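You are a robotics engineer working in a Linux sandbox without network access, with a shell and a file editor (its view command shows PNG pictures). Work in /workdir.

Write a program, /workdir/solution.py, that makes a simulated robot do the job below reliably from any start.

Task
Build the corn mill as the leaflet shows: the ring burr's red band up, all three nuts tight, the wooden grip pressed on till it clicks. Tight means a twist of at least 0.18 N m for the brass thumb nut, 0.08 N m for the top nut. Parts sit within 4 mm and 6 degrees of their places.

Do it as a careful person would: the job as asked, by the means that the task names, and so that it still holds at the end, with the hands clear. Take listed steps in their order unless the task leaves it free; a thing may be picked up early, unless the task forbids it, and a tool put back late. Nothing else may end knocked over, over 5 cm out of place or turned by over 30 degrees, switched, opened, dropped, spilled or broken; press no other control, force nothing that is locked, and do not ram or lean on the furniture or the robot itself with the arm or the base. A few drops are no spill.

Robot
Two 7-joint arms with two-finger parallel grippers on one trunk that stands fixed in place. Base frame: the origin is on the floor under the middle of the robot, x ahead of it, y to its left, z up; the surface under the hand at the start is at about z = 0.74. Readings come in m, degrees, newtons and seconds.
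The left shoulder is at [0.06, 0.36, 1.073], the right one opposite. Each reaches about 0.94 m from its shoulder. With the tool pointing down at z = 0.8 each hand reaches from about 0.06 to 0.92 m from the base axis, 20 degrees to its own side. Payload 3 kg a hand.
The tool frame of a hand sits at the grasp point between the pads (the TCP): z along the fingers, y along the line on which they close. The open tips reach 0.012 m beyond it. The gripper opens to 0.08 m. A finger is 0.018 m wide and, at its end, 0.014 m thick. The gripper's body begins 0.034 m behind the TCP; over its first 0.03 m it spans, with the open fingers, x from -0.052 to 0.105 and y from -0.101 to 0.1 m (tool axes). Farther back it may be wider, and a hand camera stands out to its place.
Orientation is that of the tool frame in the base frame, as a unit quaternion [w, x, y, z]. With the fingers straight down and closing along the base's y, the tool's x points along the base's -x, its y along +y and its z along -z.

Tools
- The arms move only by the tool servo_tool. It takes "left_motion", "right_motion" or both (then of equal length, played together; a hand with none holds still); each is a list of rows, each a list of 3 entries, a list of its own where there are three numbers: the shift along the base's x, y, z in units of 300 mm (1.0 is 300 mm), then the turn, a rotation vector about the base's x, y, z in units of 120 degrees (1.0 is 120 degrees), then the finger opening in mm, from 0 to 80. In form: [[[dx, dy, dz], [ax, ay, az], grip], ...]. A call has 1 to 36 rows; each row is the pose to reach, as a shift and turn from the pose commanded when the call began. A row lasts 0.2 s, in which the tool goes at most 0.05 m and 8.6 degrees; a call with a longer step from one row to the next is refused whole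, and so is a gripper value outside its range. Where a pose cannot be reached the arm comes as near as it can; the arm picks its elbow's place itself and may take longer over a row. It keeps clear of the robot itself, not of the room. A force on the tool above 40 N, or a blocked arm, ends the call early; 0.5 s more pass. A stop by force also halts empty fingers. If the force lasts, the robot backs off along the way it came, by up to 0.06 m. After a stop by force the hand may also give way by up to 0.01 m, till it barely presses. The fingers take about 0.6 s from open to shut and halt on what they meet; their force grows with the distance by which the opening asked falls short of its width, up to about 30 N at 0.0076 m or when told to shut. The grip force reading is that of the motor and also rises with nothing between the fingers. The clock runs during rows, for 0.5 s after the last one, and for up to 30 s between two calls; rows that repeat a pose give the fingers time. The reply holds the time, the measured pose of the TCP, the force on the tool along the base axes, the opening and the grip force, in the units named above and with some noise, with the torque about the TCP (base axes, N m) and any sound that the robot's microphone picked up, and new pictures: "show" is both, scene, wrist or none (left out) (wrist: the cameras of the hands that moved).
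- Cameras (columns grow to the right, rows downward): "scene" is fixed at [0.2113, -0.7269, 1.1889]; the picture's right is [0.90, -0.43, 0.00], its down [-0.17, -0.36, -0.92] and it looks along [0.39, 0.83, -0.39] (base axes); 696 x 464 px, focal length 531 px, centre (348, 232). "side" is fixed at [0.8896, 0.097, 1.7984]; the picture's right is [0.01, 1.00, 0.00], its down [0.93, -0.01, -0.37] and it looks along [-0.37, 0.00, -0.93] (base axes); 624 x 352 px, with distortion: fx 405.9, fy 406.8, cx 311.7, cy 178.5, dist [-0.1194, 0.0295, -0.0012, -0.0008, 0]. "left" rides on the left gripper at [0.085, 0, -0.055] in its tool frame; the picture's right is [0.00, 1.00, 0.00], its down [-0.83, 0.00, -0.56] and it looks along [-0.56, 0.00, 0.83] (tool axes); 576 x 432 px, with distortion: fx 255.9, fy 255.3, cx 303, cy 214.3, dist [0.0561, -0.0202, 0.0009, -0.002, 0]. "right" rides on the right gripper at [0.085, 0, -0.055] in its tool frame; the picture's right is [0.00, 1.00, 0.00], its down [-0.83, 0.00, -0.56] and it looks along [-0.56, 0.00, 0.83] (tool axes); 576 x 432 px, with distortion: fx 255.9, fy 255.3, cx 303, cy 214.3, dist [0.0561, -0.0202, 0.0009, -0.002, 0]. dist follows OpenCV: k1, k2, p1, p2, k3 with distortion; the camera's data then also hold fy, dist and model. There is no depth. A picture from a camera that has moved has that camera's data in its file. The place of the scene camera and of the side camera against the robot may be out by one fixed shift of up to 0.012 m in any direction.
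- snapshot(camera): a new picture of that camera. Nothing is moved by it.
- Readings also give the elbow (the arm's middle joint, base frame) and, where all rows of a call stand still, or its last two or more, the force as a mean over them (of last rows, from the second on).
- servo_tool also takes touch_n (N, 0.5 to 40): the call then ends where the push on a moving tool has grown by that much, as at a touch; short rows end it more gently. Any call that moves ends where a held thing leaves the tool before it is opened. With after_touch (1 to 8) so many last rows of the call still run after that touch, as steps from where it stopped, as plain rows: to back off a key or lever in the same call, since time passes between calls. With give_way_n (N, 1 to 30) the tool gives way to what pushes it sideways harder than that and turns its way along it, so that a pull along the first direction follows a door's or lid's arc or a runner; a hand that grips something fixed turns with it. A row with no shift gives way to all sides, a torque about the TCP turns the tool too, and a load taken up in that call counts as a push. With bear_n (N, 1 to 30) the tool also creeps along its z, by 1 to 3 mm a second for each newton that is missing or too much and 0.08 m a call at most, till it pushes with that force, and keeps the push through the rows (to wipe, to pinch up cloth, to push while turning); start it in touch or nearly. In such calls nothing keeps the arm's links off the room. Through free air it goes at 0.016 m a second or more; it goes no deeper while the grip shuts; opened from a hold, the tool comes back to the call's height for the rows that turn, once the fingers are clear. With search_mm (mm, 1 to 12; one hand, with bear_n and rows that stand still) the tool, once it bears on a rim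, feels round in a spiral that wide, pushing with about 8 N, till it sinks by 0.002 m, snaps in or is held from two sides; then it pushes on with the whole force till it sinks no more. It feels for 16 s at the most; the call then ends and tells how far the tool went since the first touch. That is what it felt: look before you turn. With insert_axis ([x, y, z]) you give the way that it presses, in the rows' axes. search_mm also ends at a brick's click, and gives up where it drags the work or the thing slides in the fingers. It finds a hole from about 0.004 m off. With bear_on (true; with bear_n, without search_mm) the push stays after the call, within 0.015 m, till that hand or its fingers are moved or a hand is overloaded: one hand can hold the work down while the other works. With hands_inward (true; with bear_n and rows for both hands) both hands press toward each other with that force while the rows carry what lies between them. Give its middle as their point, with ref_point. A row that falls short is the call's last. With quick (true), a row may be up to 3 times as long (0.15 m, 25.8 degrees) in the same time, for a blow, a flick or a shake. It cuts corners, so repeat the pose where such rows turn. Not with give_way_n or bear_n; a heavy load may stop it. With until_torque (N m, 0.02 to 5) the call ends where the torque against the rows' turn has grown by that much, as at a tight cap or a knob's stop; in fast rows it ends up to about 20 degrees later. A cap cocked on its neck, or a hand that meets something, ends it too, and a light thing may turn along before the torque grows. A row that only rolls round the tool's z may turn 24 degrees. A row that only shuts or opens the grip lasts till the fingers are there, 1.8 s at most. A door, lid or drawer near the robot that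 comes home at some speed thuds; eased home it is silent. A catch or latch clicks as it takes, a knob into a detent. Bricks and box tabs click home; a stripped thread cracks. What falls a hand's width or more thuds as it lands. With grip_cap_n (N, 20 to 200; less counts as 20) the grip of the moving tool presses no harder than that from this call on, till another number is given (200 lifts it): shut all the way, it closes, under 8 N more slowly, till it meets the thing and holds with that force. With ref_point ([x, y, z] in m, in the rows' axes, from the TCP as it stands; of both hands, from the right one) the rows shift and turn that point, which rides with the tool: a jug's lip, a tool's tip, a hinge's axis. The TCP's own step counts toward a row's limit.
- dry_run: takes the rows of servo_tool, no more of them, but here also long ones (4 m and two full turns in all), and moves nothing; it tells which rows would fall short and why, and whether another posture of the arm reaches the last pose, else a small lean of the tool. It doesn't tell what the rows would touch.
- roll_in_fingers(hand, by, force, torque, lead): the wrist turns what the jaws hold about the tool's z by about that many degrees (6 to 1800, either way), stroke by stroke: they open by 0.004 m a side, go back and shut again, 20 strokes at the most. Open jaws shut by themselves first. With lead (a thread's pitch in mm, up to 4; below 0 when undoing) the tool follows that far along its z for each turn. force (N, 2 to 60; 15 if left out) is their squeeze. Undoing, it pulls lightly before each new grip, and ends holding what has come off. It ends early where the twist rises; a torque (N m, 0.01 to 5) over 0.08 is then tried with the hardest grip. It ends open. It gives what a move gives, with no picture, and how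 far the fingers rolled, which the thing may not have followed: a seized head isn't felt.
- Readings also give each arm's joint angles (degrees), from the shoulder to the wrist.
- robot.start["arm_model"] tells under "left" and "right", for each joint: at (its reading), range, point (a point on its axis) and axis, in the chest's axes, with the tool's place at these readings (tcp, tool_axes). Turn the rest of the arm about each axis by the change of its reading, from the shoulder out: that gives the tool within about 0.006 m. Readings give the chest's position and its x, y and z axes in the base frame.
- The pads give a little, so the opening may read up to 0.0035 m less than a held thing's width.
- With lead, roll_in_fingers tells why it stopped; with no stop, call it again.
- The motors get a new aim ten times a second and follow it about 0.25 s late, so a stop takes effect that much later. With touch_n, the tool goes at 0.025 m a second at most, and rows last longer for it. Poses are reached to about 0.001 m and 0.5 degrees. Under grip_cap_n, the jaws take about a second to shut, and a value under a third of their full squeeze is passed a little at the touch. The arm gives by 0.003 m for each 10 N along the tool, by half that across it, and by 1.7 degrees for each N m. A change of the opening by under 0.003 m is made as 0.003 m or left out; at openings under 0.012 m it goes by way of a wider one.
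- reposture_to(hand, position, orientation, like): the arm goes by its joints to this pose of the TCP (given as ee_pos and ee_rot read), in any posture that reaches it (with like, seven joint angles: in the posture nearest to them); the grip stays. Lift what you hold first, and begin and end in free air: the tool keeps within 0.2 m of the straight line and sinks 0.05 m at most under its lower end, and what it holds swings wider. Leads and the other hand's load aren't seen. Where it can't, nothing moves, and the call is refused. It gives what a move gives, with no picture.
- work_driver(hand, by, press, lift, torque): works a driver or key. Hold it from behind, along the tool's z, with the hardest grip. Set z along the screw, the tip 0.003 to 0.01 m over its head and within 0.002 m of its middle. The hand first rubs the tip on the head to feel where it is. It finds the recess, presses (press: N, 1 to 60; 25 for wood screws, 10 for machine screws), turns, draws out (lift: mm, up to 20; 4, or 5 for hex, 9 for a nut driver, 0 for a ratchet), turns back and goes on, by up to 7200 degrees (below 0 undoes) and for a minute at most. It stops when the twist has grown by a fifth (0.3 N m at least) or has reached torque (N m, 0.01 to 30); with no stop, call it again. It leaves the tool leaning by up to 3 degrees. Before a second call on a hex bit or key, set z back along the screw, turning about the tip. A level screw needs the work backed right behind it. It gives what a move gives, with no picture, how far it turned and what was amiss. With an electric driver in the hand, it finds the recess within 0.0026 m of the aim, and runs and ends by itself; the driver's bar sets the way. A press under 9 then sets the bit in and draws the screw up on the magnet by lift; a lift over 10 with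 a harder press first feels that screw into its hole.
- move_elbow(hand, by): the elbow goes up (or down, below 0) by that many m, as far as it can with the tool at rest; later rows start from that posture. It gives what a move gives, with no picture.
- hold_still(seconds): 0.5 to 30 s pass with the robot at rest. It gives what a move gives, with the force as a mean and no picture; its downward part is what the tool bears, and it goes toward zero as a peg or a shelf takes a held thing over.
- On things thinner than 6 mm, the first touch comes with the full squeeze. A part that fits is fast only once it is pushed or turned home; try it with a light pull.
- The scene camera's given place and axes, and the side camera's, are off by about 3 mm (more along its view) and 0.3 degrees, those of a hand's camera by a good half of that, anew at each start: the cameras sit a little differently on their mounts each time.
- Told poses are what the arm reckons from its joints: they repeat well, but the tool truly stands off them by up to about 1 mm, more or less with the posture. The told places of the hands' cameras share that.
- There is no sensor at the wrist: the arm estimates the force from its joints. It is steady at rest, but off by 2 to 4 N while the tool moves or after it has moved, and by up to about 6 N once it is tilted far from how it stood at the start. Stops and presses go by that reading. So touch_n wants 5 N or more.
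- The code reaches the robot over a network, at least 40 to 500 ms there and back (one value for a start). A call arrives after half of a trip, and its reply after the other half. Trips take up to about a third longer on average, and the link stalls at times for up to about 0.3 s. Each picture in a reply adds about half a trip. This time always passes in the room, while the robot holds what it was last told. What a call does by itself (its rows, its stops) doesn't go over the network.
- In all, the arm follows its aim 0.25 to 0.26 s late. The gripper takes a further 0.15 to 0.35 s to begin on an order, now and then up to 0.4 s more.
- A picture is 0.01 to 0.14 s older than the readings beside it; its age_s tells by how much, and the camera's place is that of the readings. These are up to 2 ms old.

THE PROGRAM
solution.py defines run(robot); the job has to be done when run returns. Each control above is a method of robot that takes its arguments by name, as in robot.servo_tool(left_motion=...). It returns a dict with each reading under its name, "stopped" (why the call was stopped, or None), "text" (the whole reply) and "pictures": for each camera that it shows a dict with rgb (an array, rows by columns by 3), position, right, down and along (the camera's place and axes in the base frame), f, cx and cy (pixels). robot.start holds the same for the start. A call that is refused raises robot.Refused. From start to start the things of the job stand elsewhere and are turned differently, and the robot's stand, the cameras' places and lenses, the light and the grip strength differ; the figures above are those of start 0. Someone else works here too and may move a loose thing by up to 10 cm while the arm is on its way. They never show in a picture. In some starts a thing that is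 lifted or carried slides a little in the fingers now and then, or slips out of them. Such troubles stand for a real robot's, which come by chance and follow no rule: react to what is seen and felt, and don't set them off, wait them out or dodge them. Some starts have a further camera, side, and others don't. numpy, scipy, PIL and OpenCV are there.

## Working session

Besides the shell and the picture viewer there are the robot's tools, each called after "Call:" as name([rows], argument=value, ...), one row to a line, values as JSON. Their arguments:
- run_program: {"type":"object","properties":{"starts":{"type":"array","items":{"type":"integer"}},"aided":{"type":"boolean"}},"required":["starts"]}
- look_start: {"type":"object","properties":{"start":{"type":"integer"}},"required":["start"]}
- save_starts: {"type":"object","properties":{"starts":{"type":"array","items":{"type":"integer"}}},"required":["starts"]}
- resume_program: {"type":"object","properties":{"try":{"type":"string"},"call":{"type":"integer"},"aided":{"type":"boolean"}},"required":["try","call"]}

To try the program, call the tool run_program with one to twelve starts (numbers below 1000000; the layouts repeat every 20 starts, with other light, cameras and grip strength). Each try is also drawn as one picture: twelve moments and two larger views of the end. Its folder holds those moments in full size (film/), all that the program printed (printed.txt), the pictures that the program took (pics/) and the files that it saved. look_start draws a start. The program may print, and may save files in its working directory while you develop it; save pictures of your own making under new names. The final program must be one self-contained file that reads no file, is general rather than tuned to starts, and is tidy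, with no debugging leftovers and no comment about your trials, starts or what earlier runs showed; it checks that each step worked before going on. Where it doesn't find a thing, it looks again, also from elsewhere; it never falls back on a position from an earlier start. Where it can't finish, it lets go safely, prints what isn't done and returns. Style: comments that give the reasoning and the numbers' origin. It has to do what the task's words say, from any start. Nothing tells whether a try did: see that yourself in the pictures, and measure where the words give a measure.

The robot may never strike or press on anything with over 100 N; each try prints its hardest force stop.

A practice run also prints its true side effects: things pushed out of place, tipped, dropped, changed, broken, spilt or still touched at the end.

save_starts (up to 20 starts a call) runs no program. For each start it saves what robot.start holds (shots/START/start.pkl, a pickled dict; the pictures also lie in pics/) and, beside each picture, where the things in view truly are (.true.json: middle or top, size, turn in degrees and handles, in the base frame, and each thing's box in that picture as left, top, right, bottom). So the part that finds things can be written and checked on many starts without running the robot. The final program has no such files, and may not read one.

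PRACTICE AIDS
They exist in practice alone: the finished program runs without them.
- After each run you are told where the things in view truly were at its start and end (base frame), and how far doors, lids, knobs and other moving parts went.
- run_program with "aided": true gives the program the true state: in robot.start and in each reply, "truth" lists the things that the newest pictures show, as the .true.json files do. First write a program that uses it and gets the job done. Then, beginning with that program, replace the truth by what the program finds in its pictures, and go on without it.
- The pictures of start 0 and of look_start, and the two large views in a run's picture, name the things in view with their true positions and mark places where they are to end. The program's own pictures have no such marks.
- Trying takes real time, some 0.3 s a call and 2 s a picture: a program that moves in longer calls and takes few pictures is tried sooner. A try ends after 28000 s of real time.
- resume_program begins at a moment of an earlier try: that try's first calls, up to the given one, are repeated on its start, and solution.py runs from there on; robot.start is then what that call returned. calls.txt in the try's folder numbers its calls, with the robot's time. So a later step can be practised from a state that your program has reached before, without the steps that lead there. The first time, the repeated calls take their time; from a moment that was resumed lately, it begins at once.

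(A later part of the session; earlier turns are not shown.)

```bash
cd /workdir && cat src/e_fit.py src/f_eyes.py
```

```text
# ---------------------------------------------------------------- pictures, and shapes fitted to their edges

class Picture:
    """A camera's picture. `covers` lists (shape, pose) of what may stand between the camera and a thing."""

    def __init__(self, shot, pose, covers=()):
        self.rgb = shot["rgb"].astype(np.float32)
        self.pose, self.eye, self.covers = pose, pose[:3, 3], list(covers)
        # The told centre counts from the frame's corner, the arrays from the middle of the first pixel.
        self.lens = np.array([[shot["f"], 0, shot["cx"] - 0.5], [0, shot.get("fy", shot["f"]), shot["cy"] - 0.5],
                              [0, 0, 1]])
        self.distortion = np.array(shot.get("dist", np.zeros(5)), float)
        self.size = np.array(self.rgb.shape[1::-1])
        self.spread = {}

    def project(self, points):
        local = (points - self.eye) @ self.pose[:3, :3]
        depth = np.maximum(local[..., 2], 1e-3)
        x, y = local[..., 0] / depth, local[..., 1] / depth
        k1, k2, p1, p2, k3 = self.distortion
        r2 = np.minimum(x * x + y * y, 3)  # far outside the picture the lens model would fold back
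        scale = 1 + r2 * (k1 + r2 * (k2 + r2 * k3))
        bent = np.stack([x * scale + 2 * p1 * x * y + p2 * (r2 + 2 * x * x),
                         y * scale + 2 * p2 * x * y + p1 * (r2 + 2 * y * y)], -1)
        return bent * np.diag(self.lens)[:2] + self.lens[:2, 2]

    def on_plane(self, pixels, height):
        """Where the pixels' rays meet a level plane."""
        flat = cv2.undistortPoints(np.array(pixels, float).reshape(-1, 1, 2), self.lens, self.distortion)[:, 0]
        rays = np.c_[flat, np.ones(len(flat))] @ self.pose[:3, :3].T
        return self.eye + rays * (height - self.eye[2]) / np.minimum(rays[:, 2:], -1e-3)

    def pixel_size(self, point):
        return np.linalg.norm(point - self.eye) / self.lens[0, 0]

    def shows(self, points, covers=()):
        """Which points lie in the frame with nothing in front of them."""
        pixels = self.project(points)
        seen = ((pixels > 4) & (pixels < self.size - 5)).all(1) & ((points - self.eye) @ self.pose[:3, 2] > 0.02)
        for shape, pose in [*self.covers, *covers]:
            back = inverse(pose)
            seen[seen] = ~shape.hides(apply(back, points[seen]), apply(back, self.eye), 1 * MM)
        return seen

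    @staticmethod
    def sample(image, pixels):
        flat = pixels.reshape(-1, pixels.shape[-2], 2).astype(np.float32)
        found = cv2.remap(image, flat, None, cv2.INTER_LINEAR, borderMode=cv2.BORDER_REPLICATE)
        return found.reshape(pixels.shape[:-1] + image.shape[2:])

    def painted(self, placed):
        """The pixels that some (shape, pose) cover, each of their solids taken as convex."""
        mask = np.zeros(self.rgb.shape[:2], np.uint8)
        for shape, pose in placed:
            for points in shape.hulls:
                points = apply(pose, points)
                points = points[(points - self.eye) @ self.pose[:3, 2] > 0.01]
                if len(points):
                    cv2.fillConvexPoly(mask, cv2.convexHull(np.rint(self.project(points)).astype(np.int32)), 1)
        return cv2.dilate(mask, np.ones((5, 5), np.uint8)) > 0

    @cached_property
    def ground(self):
        """For each pixel the point of the table's plane behind it."""
        pixels = np.indices(self.size).T
        return self.on_plane(pixels, TABLE).reshape(self.rgb.shape)

    @cached_property
    def tints(self):
        """log(red / green) and log(blue / green) of each pixel: its colour without its brightness."""
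        logs = np.log(cv2.GaussianBlur(self.rgb, (0, 0), 1) + 8)
        return logs[..., ::2] - logs[..., 1:2]

    @cached_property
    def slopes(self):
        """The change of colour per pixel, to the right and downward, as a share of the brightness thereabouts."""
        smooth = cv2.GaussianBlur(self.rgb, (0, 0), 0.6)
        level = cv2.GaussianBlur(self.rgb.mean(2), (0, 0), 5)[..., None] + 40
        return [cv2.Scharr(smooth, -1, *way, scale=1 / 32) / level for way in ((1, 0), (0, 1))]

    def contrast(self, pixels, normals):
        """How strongly an edge with that normal shows at the pixels; an edge that runs otherwise counts for nothing."""
        right, down = (self.sample(slope, pixels) for slope in self.slopes)
        across = np.linalg.norm(right * normals[..., :1] + down * normals[..., 1:], axis=-1)
        along = np.linalg.norm(right * normals[..., 1:] - down * normals[..., :1], axis=-1)
        return across, across > 2 * along

    @cached_property
    def ridges(self):
        """The sharp edges, thinned to lines, with strengths up to 255, sorted into eight maps by their direction."""
        right, down = self.slopes
        angle = 0.5 * np.arctan2(2 * (right * down).sum(2), (right * right - down * down).sum(2))
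        size = np.sqrt((right * right + down * down).sum(2))
        grid, normal = np.indices(size.shape)[::-1].transpose(1, 2, 0), np.stack([np.cos(angle), np.sin(angle)], -1)
        crest = size >= np.maximum(self.sample(size, grid + normal), self.sample(size, grid - normal))
        strength = np.where(crest, clarity(size), 0)
        off = np.abs(wrap(np.degrees(angle) - 22.5 * np.arange(8)[:, None, None], 180))
        return (255 * strength * np.clip((33 - off) / 15, 0, 1)).astype(np.uint8)

    def nearness(self, radius):
        """`ridges`, spread so that an edge still counts half at `radius` pixels from it."""
        if radius not in self.spread:
            kernel = cv2.getStructuringElement(cv2.MORPH_ELLIPSE, (2 * radius + 1,) * 2)
            maps = [cv2.GaussianBlur(cv2.dilate(ridge, kernel), (0, 0), 0.6 * radius) for ridge in self.ridges]
            self.spread[radius] = np.array(maps)
        return self.spread[radius]


def clarity(contrast):
    """0 for the slopes of grain and soft shadows, toward 1 for the edges of things."""
    return contrast ** 2 / (contrast ** 2 + 0.04 ** 2)


class Outline:
    """The edges of a shape that a picture should show while the shape is near the given pose."""

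    def __init__(self, picture, shape, pose, covers=(), spacing=3.0):
        self.picture = picture
        step = 0.7 * spacing * picture.pixel_size(apply(pose, shape.middle))
        eye = apply(inverse(pose), picture.eye)
        edges = shape.edges(eye, step)
        # Edges that point away from the camera are thinned out, so that each pixel of an edge counts alike.
        ends = picture.project(apply(pose, np.stack([edges[:, :3], edges[:, :3] + step * edges[:, 3:]])))
        lengths = np.minimum(np.linalg.norm(ends[1] - ends[0], axis=1) / spacing, 1)
        edges = edges[np.diff(np.floor(np.cumsum(lengths)), prepend=0) > 0]
        edges = edges[picture.shows(apply(pose, edges[:, :3]), covers)]
        self.edges = edges[~shape.hides(edges[:, :3], eye, -0.1 * MM)]

    def __len__(self):
        return len(self.edges)

    def draw(self, pose):
        """The edges' pixels and normals in the picture."""
        pixels = self.picture.project(apply(pose, self.edges[:, :3]))
        ahead = self.picture.project(apply(pose, self.edges[:, :3] + 0.1 * MM * self.edges[:, 3:]))
        return pixels, unit(ahead - pixels)[:, ::-1] * [1, -1]

    def find(self, pose, reach):
        """For each point the offset (pixels) along its normal to the likeliest edge, and how clear that edge is."""
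        pixels, normals = self.draw(pose)
        steps = np.arange(-reach - 0.5, reach + 0.6, 0.5)
        across, straight = self.picture.contrast(pixels[:, None] + steps[:, None] * normals[:, None], normals[:, None])
        before, here, after = across[:, :-2], across[:, 1:-1], across[:, 2:]
        clear = clarity(here) * ((here >= before) & (here > after) & straight[:, 1:-1])
        best = np.arange(len(pixels)), (clear * np.exp(-(steps[1:-1] / reach) ** 2)).argmax(1)
        bend = np.minimum(before[best] - 2 * here[best] + after[best], -1e-9)
        return steps[1:-1][best[1]] + np.clip(0.25 * (before[best] - after[best]) / bend, -0.25, 0.25), clear[best]


def outlines_of(shape, pose, pictures, covers, spacing=3.0):
    return [outline for outline in (Outline(picture, shape, pose, covers, spacing) for picture in pictures) if outline]


def nudged(pose, change, frame):
    """The pose, shifted (mm) and turned (degrees) by six numbers along and about the axes of a frame."""
    step = shift(*change[:3])
    step[:3, :3] = Rotation.from_rotvec(change[3:], degrees=True).as_matrix()
    return frame @ step @ inverse(frame) @ pose


@dataclass
class Fit:
    pose: np.ndarray
    support: float  # the share of the expected edges that the pictures do show
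    points: int  # how many edge points were expected


def support_of(found):
    return found.support


def fit(shape, pose, pictures, spread, covers=(), frame=None, prior=None, reaches=(4, 3, 2, 1.5, 1.5)):
    """Moves a shape till its edges lie on those in the pictures.

    `spread` tells how far (mm, degrees) it may well be from `prior` along and about each axis of `frame`, 0 for not
    at all. Both are the first pose unless they are given.
    """
    prior = pose if prior is None else prior
    frame = prior if frame is None else frame
    spread = np.array(spread, float)
    free = np.flatnonzero(spread)
    offset = inverse(frame) @ pose @ inverse(prior) @ frame
    change = np.r_[offset[:3, 3] / MM, Rotation.from_matrix(offset[:3, :3]).as_rotvec(degrees=True)]
    for count, reach in enumerate(reaches):
        if count % 3 == 0:
            outlines = outlines_of(shape, pose, pictures, covers)
            if not outlines:
                return Fit(pose, 0.0, 0)
        slopes = []
        for outline in outlines:
            pixels, normals = outline.draw(pose)
            tried = [outline.draw(nudged(prior, change + 0.05 * np.eye(6)[axis], frame))[0] for axis in free]
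            slopes.append((((np.array(tried) - pixels) / 0.05) * normals).sum(2).T)
        slopes = np.vstack(slopes)
        offsets, clear = np.hstack([outline.find(pose, reach) for outline in outlines])
        step = np.zeros(len(free))
        for width in (reach, reach / 2, reach / 3):
            # Neighbouring points err alike, so each weighs as if it were good to 2 pixels only.
            weights = clear / (1 + ((offsets - slopes @ step) / width) ** 2) ** 2 / 2 ** 2
            step = np.linalg.solve((slopes.T * weights) @ slopes + np.diag(spread[free] ** -2),
                                   (slopes.T * weights) @ offsets - change[free] / spread[free] ** 2)
        change[free] += step
        pose = nudged(prior, change, frame)
    return Fit(pose, float(np.mean(clear * np.exp(-((offsets - slopes @ step) / 1.2) ** 2))), len(clear))


def meets(outlines, pose, middle, changes, blur):
    """Rates many small shifts (mm) and turns (degrees) of a pose by the share of edges that come within `blur` mm
    of an edge in the pictures."""
    total = np.zeros(len(changes))
    for outline in outlines:
        picture, points = outline.picture, apply(pose, outline.edges[:, :3])
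        maps = picture.nearness(max(1, round(blur * MM / picture.pixel_size(middle))))
        pixels, normals = outline.draw(pose)
        way = np.rint(np.arctan2(normals[:, 1], normals[:, 0]) / (np.pi / 8)).astype(int) % 8
        steps = [MM * axis for axis in np.eye(3)] + [np.radians(np.cross(axis, points - middle)) for axis in np.eye(3)]
        slopes = np.stack([picture.project(points + step) - pixels for step in steps[:changes.shape[1]]])
        places = pixels + (changes @ slopes.reshape(len(slopes), -1)).reshape(len(changes), -1, 2)
        places = np.clip(places + 0.5, 0, picture.size - 1).astype(int)
        total += maps[way, places[..., 1], places[..., 0]].sum(1)
    return total / (10 + sum(map(len, outlines)))


def scan(shape, pose, pictures, reach, step, yaws=(0,), covers=(), axes=np.eye(3)[:2], pivot=None):
    """Tries a shape all over a grid (mm, along two axes) and at several yaws. Gives the pose that meets most edges."""
    pivot = apply(pose, shape.middle) if pivot is None else pivot
    steps = np.arange(-round(reach / step), round(reach / step) + 1) * step
    offsets = np.stack(np.meshgrid(steps, steps), -1).reshape(-1, 2) @ axes
    offsets = offsets[np.linalg.norm(offsets, axis=1) < reach + step / 2]
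    scores, drawn_at = [], None
    for yaw in yaws:
        turned = spun(pose, yaw, pivot)
        if drawn_at is None or abs(yaw - drawn_at) > 20:
            outlines, drawn_at = outlines_of(shape, turned, pictures, covers, 5), yaw
        scores.append(meets(outlines, turned, apply(turned, shape.middle), offsets, 0.6 * step))
    yaw, offset = np.unravel_index(np.argmax(scores), np.shape(scores))
    return moved(spun(pose, yaws[yaw], pivot), offsets[offset] * MM)


def shake(shape, pose, pictures, step, covers=()):
    """Tries a shape in a shrinking cloud of poses, shifted and turned every way, then fits the best one."""
    cloud = np.random.default_rng(0).normal(size=(2500, 6)) * np.repeat([1, np.degrees(1.5 * MM / shape.radius)], 3)
    for size in (2 * step, step, step / 2):
        frame = moved(np.eye(4), apply(pose, shape.middle))
        scores = meets(outlines_of(shape, pose, pictures, covers, 5), pose, frame[:3, 3], size * cloud, size / 3)
        pose = nudged(pose, size * cloud[scores.argmax()], frame)
    return fit(shape, pose, pictures, (4, 4, 4, 8, 8, 8), covers, moved(np.eye(4), apply(pose, shape.middle)))


# ---------------------------------------------------------------- finding things

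CELL = 5 * MM  # the maps of the table are made of such cells
CELLS = np.stack(np.meshgrid(np.arange(0, 1.3, CELL), np.arange(-1, 1, CELL), TABLE, indexing="ij"), -1)[:, :, 0]
FOUND = 0.3  # the support from which a fit counts; right fits get 0.45 to 0.85
SEATED = 0.4  # a part that sits askew on its seat still gets about 0.3
SURE = 0.55  # no wrong fit gets this much


def map_table(pictures):
    """Two maps: where some picture shows the commonest colour before the robot, and where any looks at all."""
    bare, viewed = np.zeros((2, *CELLS.shape[:2]), bool)
    for picture in pictures:
        pixels = picture.project(CELLS)
        seen = ((pixels > 0) & (pixels < picture.size - 1)).all(2)
        seen &= picture.sample(np.float32(picture.painted(picture.covers)), pixels) == 0
        tints = picture.sample(picture.tints, pixels)
        usual = np.median(tints[seen & (np.abs(CELLS[..., :2] - [0.55, 0]) < [0.2, 0.5]).all(2)], 0)
        bare |= seen & (np.linalg.norm(tints - usual, axis=2) < 0.11)
        viewed |= seen
    return bare, viewed


def find_table(bare, viewed):
    """The low and high corner of the work top, which stands square to the robot: the best run of bare strips."""
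    corners = np.array([[0.4, -0.45], [0.7, 0.45]])
    for axis in (1, 0):
        band = (CELLS[..., 1 - axis] > corners[0, 1 - axis]) & (CELLS[..., 1 - axis] < corners[1, 1 - axis])
        share = (bare & band).sum(1 - axis) / np.maximum((viewed & band).sum(1 - axis), 1)
        balance = np.r_[0, np.cumsum(share - 0.3)]
        end = np.argmax(balance - np.minimum.accumulate(balance))
        corners[:, axis] = CELLS[0, 0, axis] + CELL * np.array([np.argmin(balance[:end]), end - 1])
    return corners


def find_leaflet(bare, table):
    """Roughly where the leaflet stands: a patch of its size that is never seen bare, with bare table before it."""
    around = np.stack(np.meshgrid(*[np.arange(-60, 61) * CELL] * 2, 0, indexing="ij"), -1)[:, :, 0]
    allowed = (CELLS[..., 0] < table[1, 0] - 0.12) & ((CELLS[..., :2] > table[0]) & (CELLS[..., :2] < table[1])).all(2)
    matches = []
    for yaw in range(-135, -44, 3):  # it faces the robot, to be read
        x, y, _ = np.moveaxis(apply(turn("z", -yaw), around) / MM, -1, 0)
        under, near = (abs(x) < 210) & (y > 0) & (y < 120), (abs(x) < 250) & (y > -40) & (y < 80)
        score = cv2.filter2D(np.float32(bare), -1, np.float32(np.where(under, -1, near))) * allowed
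        matches.append((score.max(), yaw, tuple(CELLS.reshape(-1, 3)[score.argmax(), :2])))
    _, yaw, place = max(matches)
    return on_table(*place, yaw)


def likeness(tints, tint):
    """How like a tint others are, from 0 to 1. Glare and shade change a colour's depth far more than its hue."""
    depth = math.hypot(*tint)
    deeper, aside = np.moveaxis((tints - tint) @ np.array([[tint[0], -tint[1]], [tint[1], tint[0]]]) / depth, -1, 0)
    return np.exp(-0.5 * ((deeper / (0.13 + 0.3 * depth)) ** 2 + (aside / (0.1 + 0.08 * depth)) ** 2))


class Eyes:
    """The hands' cameras, and the places of the things as they show them."""

    def __init__(self, robot, arms, things):
        self.things = things
        self.table = None  # the low and high corner of the work top
        self.mounts = {}  # each camera's pose in its tool's axes
        for arm in arms:
            shot = robot.start["pictures"][arm.side]
            told = moved(np.eye(4), shot["position"])
            told[:3, :3] = Rotation.from_matrix(np.array([shot["right"], shot["down"], shot["along"]]).T).as_matrix()
            self.mounts[arm] = inverse(arm.pose) @ told

    def calibrate(self, arm, shots):
        """A camera sits some mm off its told place. Its pictures of its own finger tips tell by how much."""
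        pictures, pads = [Picture(shot, self.mounts[arm]) for shot in shots], pad_edges(arm.opening)
        sight = unit(pads.middle - pictures[0].eye)
        starts = [scan(pads, moved(np.eye(4), depth * MM * sight), pictures, 6, 0.5, axes=across(sight))
                  for depth in np.arange(-6, 6.1, 1.5)]
        found = max((fit(pads, start, pictures, (4, 4, 4, 0, 0, 0), prior=np.eye(4), reaches=(2, 1.5, 1.5))
                     for start in starts), key=support_of)
        self.mounts[arm] = inverse(found.pose) @ self.mounts[arm]

    @staticmethod
    def shoot(arm):
        """A picture is up to 0.14 s older than its readings, so the arm first has to be at rest."""
        arm.call("hold_still", seconds=0.5)
        return arm.call("snapshot", camera=arm.side)["pictures"][arm.side]

    def develop(self, arm, shot, pose):
        return Picture(shot, pose @ self.mounts[arm], [(finger_shape(round(arm.opening)), pose)])

    def look(self, arm):
        shot = self.shoot(arm)
        return self.develop(arm, shot, arm.pose)

    def known(self, but=None):
        """(shape, pose) of the things whose places are known."""
        return [(t.shape, t.pose) for t in self.things if t is not but and not t.root.lost]

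    def covers(self, thing, pose):
        """The other things that are near enough to hide a part of this one."""
        return [(shape, at) for shape, at in self.known(thing)
                if gap(at, pose) < shape.radius + thing.shape.radius + 0.15]

    @staticmethod
    def colour_match(thing, pose, pictures, covers):
        """How well the best third of a thing has its colour; glare may wash out the rest."""
        if thing.tint is None:
            return 1.0
        inside = apply(pose, thing.shape.inside)
        seen = [(picture, inside[picture.shows(inside, covers)]) for picture in pictures]
        tints = [picture.sample(picture.tints, picture.project(points)) for picture, points in seen if len(points)]
        return np.percentile(likeness(np.vstack(tints), thing.tint), 70) if tints else 0.0

    def measure(self, thing, pose, pictures, reach, yaws=(0,)):
        """Fits a thing that stands on the table within `reach` mm of a pose."""
        shape, covers = thing.shape, self.covers(thing, pose)
        probes = apply(pose, shape.inside[::1 + len(shape.inside) // 150])
        views = [picture.shows(probes, covers).mean() / picture.pixel_size(probes.mean(0)) for picture in pictures]
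        pictures = [pictures[index] for index in np.argsort(views)[::-1][:3] if views[index] > 0.3 * max(views)]
        ends = (0, 180) if np.ptp(yaws) > 180 else (0,)  # the crank's two ends look much alike from afar
        while pictures:
            pose = scan(shape, pose, pictures[:2], reach, reach / 6, yaws, covers)
            if reach / 6 * MM < 2 * pictures[0].pixel_size(probes.mean(0)):  # from 2 pixels off, the fit takes over
                break
            reach, yaws = reach / 3, np.linspace(-1, 1, 5) * np.ptp(yaws) / len(yaws) if len(yaws) > 1 else (0,)
        middle = apply(pose, shape.middle)
        fits = [fit(shape, spun(pose, yaw, middle), pictures, (5, 5, 0, 0, 0, 5 if thing.symmetry else 0), covers,
                    frame=moved(np.eye(4), middle)) for yaw in ends]
        found = max(fits, key=support_of)
        found.support *= math.sqrt(0.1 + 0.9 * self.colour_match(thing, found.pose, pictures, covers))
        return found

    def spots(self, thing, pictures):
        """Where the pictures show the thing's colour together with sharp edges, the likeliest places first."""
        found = []
        for picture in pictures:
            on_top = ((picture.ground[..., :2] > self.table[0]) & (picture.ground[..., :2] < self.table[1])).all(2)
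            mask = cv2.erode(np.uint8(on_top), np.ones((7, 7))) * ~picture.painted(self.known() + picture.covers)
            size = thing.shape.radius / (picture.eye[2] - TABLE) * picture.lens[0, 0]
            colour, edges = (cv2.GaussianBlur(cv2.resize(image * mask, None, fx=0.25, fy=0.25,
                                                         interpolation=cv2.INTER_AREA), (0, 0), 0.4 * size / 4)
                             for image in (likeness(picture.tints, thing.tint), picture.ridges.max(0) / 255))
            weight = (colour + 0.1) * np.sqrt(edges * size)
            peaks = np.argwhere((weight == ndimage.maximum_filter(weight, size / 4 + 2)) & (weight > 0.15))
            if len(peaks):
                places = picture.on_plane(peaks[:, ::-1] * 4 + 1.5, TABLE + thing.shape.middle[2])
                found += zip(weight[tuple(peaks.T)], places)
        kept = []
        for _, place in sorted(found, key=lambda spot: -spot[0]):
            if all(np.linalg.norm(place - other) > 0.4 * thing.shape.radius + 5 * MM for other in kept):
                kept.append(place)
        return kept

    def settle(self, thing, pose):
        """Takes a pose for a lost thing's, unless another thing stands there."""
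        if all(apart(thing.shape, pose, shape, at) > -1 * MM and gap(pose, at) > 12 * MM for shape, at in self.known()):
            thing.pose, thing.lost = pose, False

    def search(self, wanted, pictures):
        """Seeks lost things on the table. A sure match is taken at once; doubtful ones compete at the end."""
        matches = []
        for thing in wanted:
            shape = thing.shape
            yaws = np.arange(0, thing.symmetry, 7.5) if thing.symmetry else (0,)
            for place in self.spots(thing, pictures)[:6]:
                pose = moved(np.eye(4), place - shape.middle)
                found = self.measure(thing, pose, pictures, 0.4 * shape.radius / MM + 6, yaws)
                if found.support > FOUND and found.points > 12:
                    matches.append((found, thing))
                    if found.support > SURE:
                        self.settle(thing, found.pose)
                if not thing.lost:
                    break
        for found, thing in sorted(matches, key=lambda match: -match[0].support):
            if thing.lost:
                self.settle(thing, found.pose)

    def confirm(self, thing, picture):
        """Measures a thing on the table anew. If it isn't where it was, the rest of the picture is searched."""
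        yaws = np.degrees(np.linspace(-4, 4, 5) * MM / thing.shape.radius) if thing.symmetry else (0,)
        found = self.measure(thing, thing.pose, [picture], 9, yaws)
        if found.support < SURE:  # a long thing that was shifted along its length still half fits its old place
            found = max(found, self.measure(thing, thing.pose, [picture], 36, 3 * np.array(yaws)), key=support_of)
        thing.lost = found.support < FOUND
        if thing.lost:
            self.search([thing], [picture])
        else:
            thing.pose = found.pose

    def review(self, picture, but):
        """Confirms the other things that stand on the table near the camera and in plain view."""
        for thing in self.things:
            if thing is not but and thing.tint and thing.base is None and not thing.lost:
                points, covers = apply(thing.pose, thing.shape.inside), self.covers(thing, thing.pose)
                if gap(thing.pose, picture.pose) < 0.3 and picture.shows(points, covers).mean() > 0.8:
                    self.confirm(thing, picture)

    def refit(self, thing, picture, spread, start=None, **options):
        """Fits a thing near its pose (see `fit`)."""
        pose = thing.pose
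        return fit(thing.shape, pose if start is None else start, [picture], spread, self.covers(thing, pose),
                   **{"prior": pose, **options})

    def measure_mill(self, body, picture):
        """The body's height is left a little free, to take up what the arm's own reckoning is out by."""
        if len(Outline(picture, body.shape, body.pose, self.covers(body, body.pose))) < 70:
            return  # from close by, the hopper may hide nearly all of it
        self.confirm(body, picture)
        if body.lost:
            raise Trouble("the mill isn't where it was")
        level = on_table(*body.pose[:2, 3], yaw_of(body.pose))
        body.pose = self.refit(body, picture, (3, 3, 0.7, 0, 0, 2), body.pose, prior=level, reaches=(2, 1.5)).pose

    def measure_pin(self, pin, picture):
        """Leans the spindle or a post about its foot, till its top is where the picture shows it, if it does.

        The spindle does lean, by up to 3 mm. And what is measured right beside the fingers is hardly put out by the
        camera's errors.
        """
        pose = pin.pose
        shifted = scan(pin.shape, pose, [picture], 3.5, 0.7, covers=self.covers(pin, pose))
        x, y, _ = np.degrees((inverse(pose) @ shifted)[:3, 3] / (0.85 * pin.shape.high[2]))
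        found = self.refit(pin, picture, (0.3, 0.3, 0, 1, 1, 0), pose @ turn("x", -y) @ turn("y", x),
                           reaches=(2, 1.5, 1.5))
        shows = found.support > FOUND and found.points > 12
        if shows:
            pin.pose = found.pose
        return shows

    def measure_load(self, part, picture):
        """How the held part sits in the fingers. It can slide along the pads and swing about the line between them."""
        pose, tool = part.pose, part.base.pose
        middle = apply(pose, part.shape.middle)
        start = scan(part.shape, pose, [picture], 6, 0.75, axes=across(unit(middle - picture.eye)))
        found = self.refit(part, picture, (3, 0.7, 3, 1, 3, 1 if part.symmetry else 0), start, frame=tool)
        if np.linalg.norm(apply(found.pose, part.shape.middle) - middle) < 2 * MM:
            # It hasn't slid. Then its depth is known better from where it stood than from its size in the picture.
            found = self.refit(part, picture, (0.5, 0.5, 0.5, 0.5, 2, 0.5 if part.symmetry else 0), found.pose,
                               frame=tool, reaches=(2, 1.5))
        if found.support < FOUND:
            raise Trouble(f"the {part.name} doesn't show in the fingers as it should")
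        part.pose = found.pose

    def measure_rise(self, part, picture, way):
        """Seeks a part all along the way (a vector) that it may be short of its seat, and gives the best fit."""
        pose, fits = part.pose, []
        axes = unit(np.array([way, np.cross(way, pose[:3, 3] - picture.eye)]))
        spread = (1, 1, 2, 1.5, 1.5, 1 if part.symmetry else 0) if way[2] > np.hypot(*way[:2]) else (1, 2, 1, 1, 1, 1)
        for share in np.linspace(0, 1, 2 + int(np.linalg.norm(way) / (7 * MM))):
            start = moved(pose, share * way)
            start = scan(part.shape, start, [picture], 4, 1, covers=self.covers(part, pose), axes=axes)
            fits.append(self.refit(part, picture, spread, start, prior=start, reaches=(3, 2, 1.5)))
            if fits[-1].support > SURE and fits[-1].points > 25:
                break
        return max(fits, key=lambda found: found.support * min(found.points, 25))

    def measure_crank(self, crank, picture):
        """Tells whether the crank shows. It may point any way about the spindle, and droops by some degrees."""
        pose = moved(turn("y", 3.5), crank.pose[:3, 3])
        covers = self.covers(crank, pose)
        start = scan(crank.shape, pose, [picture], 1.5, 1.5, np.arange(0, 360, 2), covers, pivot=pose[:3, 3])
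        found = self.refit(crank, picture, (0.7, 0.7, 0.5, 1, 1, 3), start, prior=start)
        # Its hub alone, with some 40 points, fits whichever way it points.
        shows = found.support > SEATED and found.points > 100
        if shows:
            crank.pose = found.pose
        return shows
```

```bash
cd /workdir && cat src/g_porter.py
```

```text
# ---------------------------------------------------------------- finding, taking and putting down loose parts

@dataclass(eq=False)
class Hold:
    """A way to take a part."""
    width: float  # what the opening then reads, mm
    tool: np.ndarray  # the tool's pose in the part's axes
    cost: float = 0.0
    spare: float = 0.0  # how much wider than usual the fingers open, mm

    @property
    def opening(self):
        """For the way down to the part. Fingers that only press on it are shut all along."""
        return self.width and self.width + 14 + self.spare

    @property
    def release(self):
        return self.width + 8 + self.spare


@dataclass
class Plan:
    cost: float
    hold: Hold
    pick: Option
    place: Option = None


HOVER, NEAR = 60, 28  # mm over the hold: from where the hand looks at a part before it takes it
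ABOVE_MILL = TABLE + 215 * MM  # the spindle's top is at 193 mm
FINGERS_ABOVE_MILL = ABOVE_MILL + 15 * MM  # for the TCP


def cheapest(plans):
    return min(plans, key=lambda plan: plan.cost, default=None)


class Porter:
    def __init__(self, robot, things, mill):
        readings = dict(robot.start)
        self.robot, self.things, self.mill = robot, things, mill
        self.arms = [Arm(robot, side, readings) for side in ("left", "right")]
        self.eyes = Eyes(robot, self.arms, things)
        self.planner = Planner(self.arms, things, mill)
        self.tries = Counter()  # how often an arm, a hold or a view has been tried in this step
        self.slid = Counter()  # how often a hand has slid each thing over the table

    # -------- looking

    def survey(self, leaflet, wall):
        """Each hand looks at its half of the table twice, from well above the leaflet's top (0.27 m)."""
        views = {arm: [] for arm in self.arms}
        for x, y, z, tilt in ((0.45, 0.28, 1.18, 40), (0.56, 0.22, 1.20, 15)):  # the camera's place
            for arm, sign in zip(self.arms, (1, -1)):
                arm.set_grip(80)
                tool = moved(hand_down(0, tilt), [x, y * sign, z]) @ shift(*-self.eyes.mounts[arm][:3, 3] / MM)
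                self.planner.hop(arm, arm.kinematics.easiest(tool))
            for arm in self.arms:
                views[arm].append((self.eyes.shoot(arm), arm.pose))
        for arm in self.arms:
            self.eyes.calibrate(arm, [self.robot.start["pictures"][arm.side]] + [shot for shot, _ in views[arm]])
        pictures = [self.eyes.develop(arm, *view) for arm in self.arms for view in views[arm]]
        bare, viewed = map_table(pictures)
        self.eyes.table = find_table(bare, viewed)
        wall.pose = on_table(self.eyes.table[1, 0], 0)
        leaflet.pose = self.eyes.measure(leaflet, find_leaflet(bare, self.eyes.table), pictures, 9, (-1.5, 0, 1.5)).pose
        wall.lost = leaflet.lost = False
        self.eyes.search(self.missing(), pictures)

    def missing(self):
        return [thing for thing in self.things if thing.lost and thing.tint]

    def view(self, point, distance, tilts=(30, 10)):
        """A picture of a point, from a side that a hand gets to well; None if there is none."""
        ahead = apply(self.eyes.mounts[self.arms[0]], np.array([0, 0, distance]))
        hands = [hand_down(yaw, tilt) for yaw in range(0, 360, 45) for tilt in tilts]
        options = self.planner.options(self.arms, [[moved(hand, point - apply(hand, ahead))] for hand in hands], 80)
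        if not options:
            return None
        best = min(options, key=lambda option: option.cost + 2 * self.tries["view", option.number])
        self.tries["view", best.number] += 1
        self.planner.start(best)
        best.arm.set_grip(80)
        return self.eyes.look(best.arm)

    def find(self, thing):
        """Looks for a lost thing where it was last, and then all over the table."""
        low, high = self.eyes.table
        places = [np.array([x, y, TABLE]) for x in (low[0] + 0.18, high[0] - 0.25)
                  for y in np.linspace(low[1] + 0.15, high[1] - 0.15, 4)]
        if thing.pose is not None:
            last = np.r_[thing.pose[:2, 3], TABLE]
            places = [last] + sorted(places, key=lambda place: np.linalg.norm(place - last))
        for place in places:
            picture = self.view(place, 0.36) if thing.lost else None
            if picture:
                self.eyes.search(self.missing(), [picture])
        if thing.lost:
            raise Trouble(f"the {thing.name} is nowhere to be seen")

    def locate(self, part, picture):
        """Measures a part and what it stands on."""
        if part.root is self.mill:
            self.eyes.measure_mill(self.mill, picture)
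        else:
            self.eyes.confirm(part.root, picture)
        if part.base and part.shape is SPINDLE and not part.root.lost:
            self.eyes.measure_pin(part, picture)

    # -------- choosing an arm, a hold and a way

    def movable(self, *but):
        """The things on the table that a hand can move out of the way."""
        roots = [thing.root for thing in self.planner.standing() if thing.holds]
        return [root for root in roots if not root.lost and root not in [self.mill, *(thing.root for thing in but)]]

    def picks(self, part, hold, arms, onward=lambda tool: [], waiting=(), load=None):
        """Plans to get down to a part. `onward` gives the poses that the hand has to go on to from there."""
        tools = [part.pose @ twist @ hold.tool for twist in part.turns]
        ways = [[raised(tool, HOVER), raised(tool, NEAR), tool, *onward(tool)] for tool in tools]
        options = self.planner.options(arms, ways, hold.opening, load, [part], self.movable(part, *waiting))
        return [Plan(option.cost + hold.cost + self.tries[option.arm, hold] ** 2 + self.tries[option.arm],
                     hold, option) for option in options]

    def plan_carry(self, part, way, twists):
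        """The best arm and hold to pick a part up and to take it along a way, twisted about its axis as suits."""
        plans = []
        for hold in sorted(part.holds, key=lambda hold: hold.cost):
            if plans and cheapest(plans).cost < hold.cost + 1.5:
                break
            ways = [[pose @ twist @ hold.tool for pose in way] for twist in twists]
            places = self.planner.options(self.arms, ways, hold.release, (part.shape, inverse(hold.tool)), [part],
                                          self.movable(part))
            for plan in self.picks(part, hold, {place.arm for place in places}) if places else ():
                place = next(place for place in places if place.arm is plan.pick.arm)
                plans.append(Plan(plan.cost + place.cost, hold, plan.pick, place))
        return cheapest(plans)

    def plan_slide(self, part, spots, waiting=()):
        """The best way to slide a part straight to one of some spots, which are given best first."""
        holds = [hold for hold in part.slides if self.picks(part, hold, self.arms, waiting=waiting)]
        middle, plans = apply(part.pose, part.shape.middle), []
        for spot in spots if holds else ():
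            offset = np.r_[spot - middle[:2], 0]
            path = [moved(part.pose, share * offset) for share in np.linspace(0, 1, 12)]
            if min(self.planner.room(part.shape, pose, [part, *self.movable()]) for pose in path) > 3 * MM:
                plans += [plan for hold in holds for plan in self.picks(
                    part, hold, self.arms, lambda tool: [moved(tool, offset)], waiting, (part.shape, inverse(hold.tool)))]
            if plans and (cheapest(plans).cost < 10 or len(plans) > 40):
                break
        return cheapest(plans)

    def free_spots(self, part, keep_clear, toll=0.15):
        """Places on the table for a part's middle, the best first: roomy, near, and well within both arms' reach.

        `toll` is how much room a longer way has to gain.
        """
        low, high = self.eyes.table
        points = CELLS[::4, ::4].reshape(-1, 3) + UP * 20 * MM
        placed = [(thing.shape, thing.pose) for thing in self.planner.standing([part])] + list(keep_clear)
        room = np.min([shape.distance(apply(inverse(pose), points)) for shape, pose in placed]
                      + [*(points[:, :2] - low).T, *(high - points[:, :2]).T], 0) - part.shape.radius
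        cost = (toll * np.linalg.norm(points - part.pose[:3, 3], axis=1) - np.minimum(room, 0.09)
                + 0.3 * np.maximum(0, np.linalg.norm((points[:, :2] - [0.55, 0]) * [2, 1], axis=1) - 0.3))
        spots = []
        for point in points[np.argsort(cost)][room[np.argsort(cost)] > 10 * MM, :2]:
            if all(np.linalg.norm(point - spot) > 50 * MM for spot in spots):
                spots.append(point)
        return spots

    # -------- handling

    def surround(self, part, plan):
        """Takes the open fingers down to a part, and looks twice on the way: someone may have moved things."""
        arm, hold = plan.pick.arm, plan.hold
        self.tries.update([arm, (arm, hold)])
        part.pose = planned = part.pose @ part.turns[plan.pick.number]
        arm.set_grip(hold.opening)
        self.planner.start(plan.pick)
        for height in (NEAR, 4):
            picture = self.eyes.look(arm)
            self.locate(part, picture)
            self.eyes.review(picture, part.root)
            if part.root.lost or gap(part.pose, planned) > 10 * MM:
                self.tries.subtract([arm, (arm, hold)])
                raise Trouble(f"the {part.name} isn't where it was")
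            tool = part.pose @ hold.tool
            if self.planner.rate([arm.pose, tool], hold.opening - 1, ignore=[part])[0] == np.inf:
                raise Trouble(f"there is no room beside the {part.name}")
            if arm.advance(raised(tool, height), 5) > 4:
                raise Trouble(f"the hand met something on its way to the {part.name}")
        arm.move(tool, 2)

    def pinch(self, part, plan):
        """Shuts the fingers on a part; their opening tells whether they got it."""
        arm = plan.pick.arm
        self.surround(part, plan)
        arm.set_grip(0)
        if not -5 < arm.opening - plan.hold.width < 3:  # the pads give by up to 3.5 mm
            arm.set_grip(plan.hold.opening)
            part.root.lost = part.root is not self.mill
            raise Trouble(f"the fingers didn't get the {part.name}")
        return arm

    def take(self, part, plan):
        """Lifts a part. A look before that tells how it sits in the fingers, as its height is still known."""
        arm = self.pinch(part, plan)
        if part.base is None:
            found = self.eyes.measure(part, part.pose, [self.eyes.look(arm)], 4)
            part.pose = found.pose if found.support > FOUND else part.pose
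        lift = max(HOVER, (ABOVE_MILL - part.pose[2, 3]) / MM if part.root is self.mill else 0)
        part.ride_on(arm)
        arm.held, arm.release = part, plan.hold.release
        arm.move(raised(arm.pose, lift), 15)
        return arm

    def slide(self, part, plan):
        arm = self.pinch(part, plan)
        offset = plan.pick.way[-1][:3, 3] - plan.pick.way[-2][:3, 3]
        arm.move(moved(arm.pose, offset), 8)
        part.pose = moved(part.pose, offset)
        self.slid[part] += 1
        arm.set_grip(plan.hold.opening)
        arm.move(raised(arm.pose, HOVER))
        self.eyes.confirm(part, self.eyes.look(arm))

    def put_down(self, arm, keep_clear=()):
        """Sets the held part down on a free spot, or back into its stand."""
        part = arm.held
        centred = shift(*-part.shape.middle[:2] / MM)
        choices = [[part.stand.pose @ shift(z=6) @ twist for twist in part.turns]] if part.stand else (
            [on_table(*spot, yaw) @ centred for yaw in range(0, 360, 30)] for spot in self.free_spots(part, keep_clear))
        for poses in choices:
            ways = [[raised(pose, height) @ inverse(part.offset) for height in (HOVER, 2)] for pose in poses]
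            options = self.planner.options([arm], ways, arm.release, None if part.stand else (part.shape, part.offset))
            if options:
                pose = poses[options[0].number]
                self.planner.start(options[0])
                if not arm.lower(raised(pose, -1), 2 if part.stand else 0):
                    raise Trouble(f"the {part.name} can't be put down there")
                arm.let_go(part.stand)
                part.pose = pose
                arm.move(raised(arm.pose, HOVER))
                self.locate(part, self.eyes.look(arm))
                return
        raise Trouble(f"there is no place to put the {part.name} down")

    def set_aside(self, part, keep_clear=(), waiting=()):
        """Moves a part to a roomy spot. `waiting` are the parts for whose sake that is done."""
        lift = cheapest(plan for hold in part.holds for plan in self.picks(part, hold, self.arms, waiting=waiting))
        toll = 0.9 / 3 ** self.slid[part]  # a short slide first; if that didn't help, a longer one
        plan = lift or self.plan_slide(part, self.free_spots(part, keep_clear, toll), waiting)
        if plan is None:
            raise Trouble(f"no hand gets at the {part.name}")
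        self.clear(plan.pick.blockers, [*keep_clear, *plan.pick.sweep], [*waiting, part])
        if lift:
            self.put_down(self.take(part, plan), keep_clear)
        else:
            self.slide(part, plan)

    def clear(self, blockers, keep_clear, waiting):
        for blocker in dict.fromkeys(blockers):
            self.set_aside(blocker, keep_clear, waiting)

    def fetch(self, part, way, twists):
        """Brings a part to the start of a way, after clearing that. Gives the arm and the part's twist on the way."""
        for _ in range(5):
            self.find(part.root)
            plan = self.plan_carry(part, way, twists)
            if plan is None:  # it can't be held as needed where it stands
                self.set_aside(part)
            elif blockers := plan.pick.blockers + plan.place.blockers:
                self.clear(blockers[:1], plan.pick.sweep + plan.place.sweep, [])
            else:
                arm = self.take(part, plan)
                self.planner.travel(arm, plan.place.joints)
                return arm, twists[plan.place.number]
        raise Trouble(f"no hand can fit the {part.name}")

    def recover(self):
        """After trouble the hands rise clear, and what they hold goes back on the table."""
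        for arm in self.arms:
            if not arm.held and arm.grip == 0 and arm.opening > 1.5:
                arm.set_grip(arm.opening + 14)
            low = (ABOVE_MILL - arm.held.pose[2, 3] if arm.held else FINGERS_ABOVE_MILL - arm.pose[2, 3]) / MM
            if low > 0:
                arm.move(raised(arm.pose, low), touch_n=15)
            if arm.held:
                self.put_down(arm)
```

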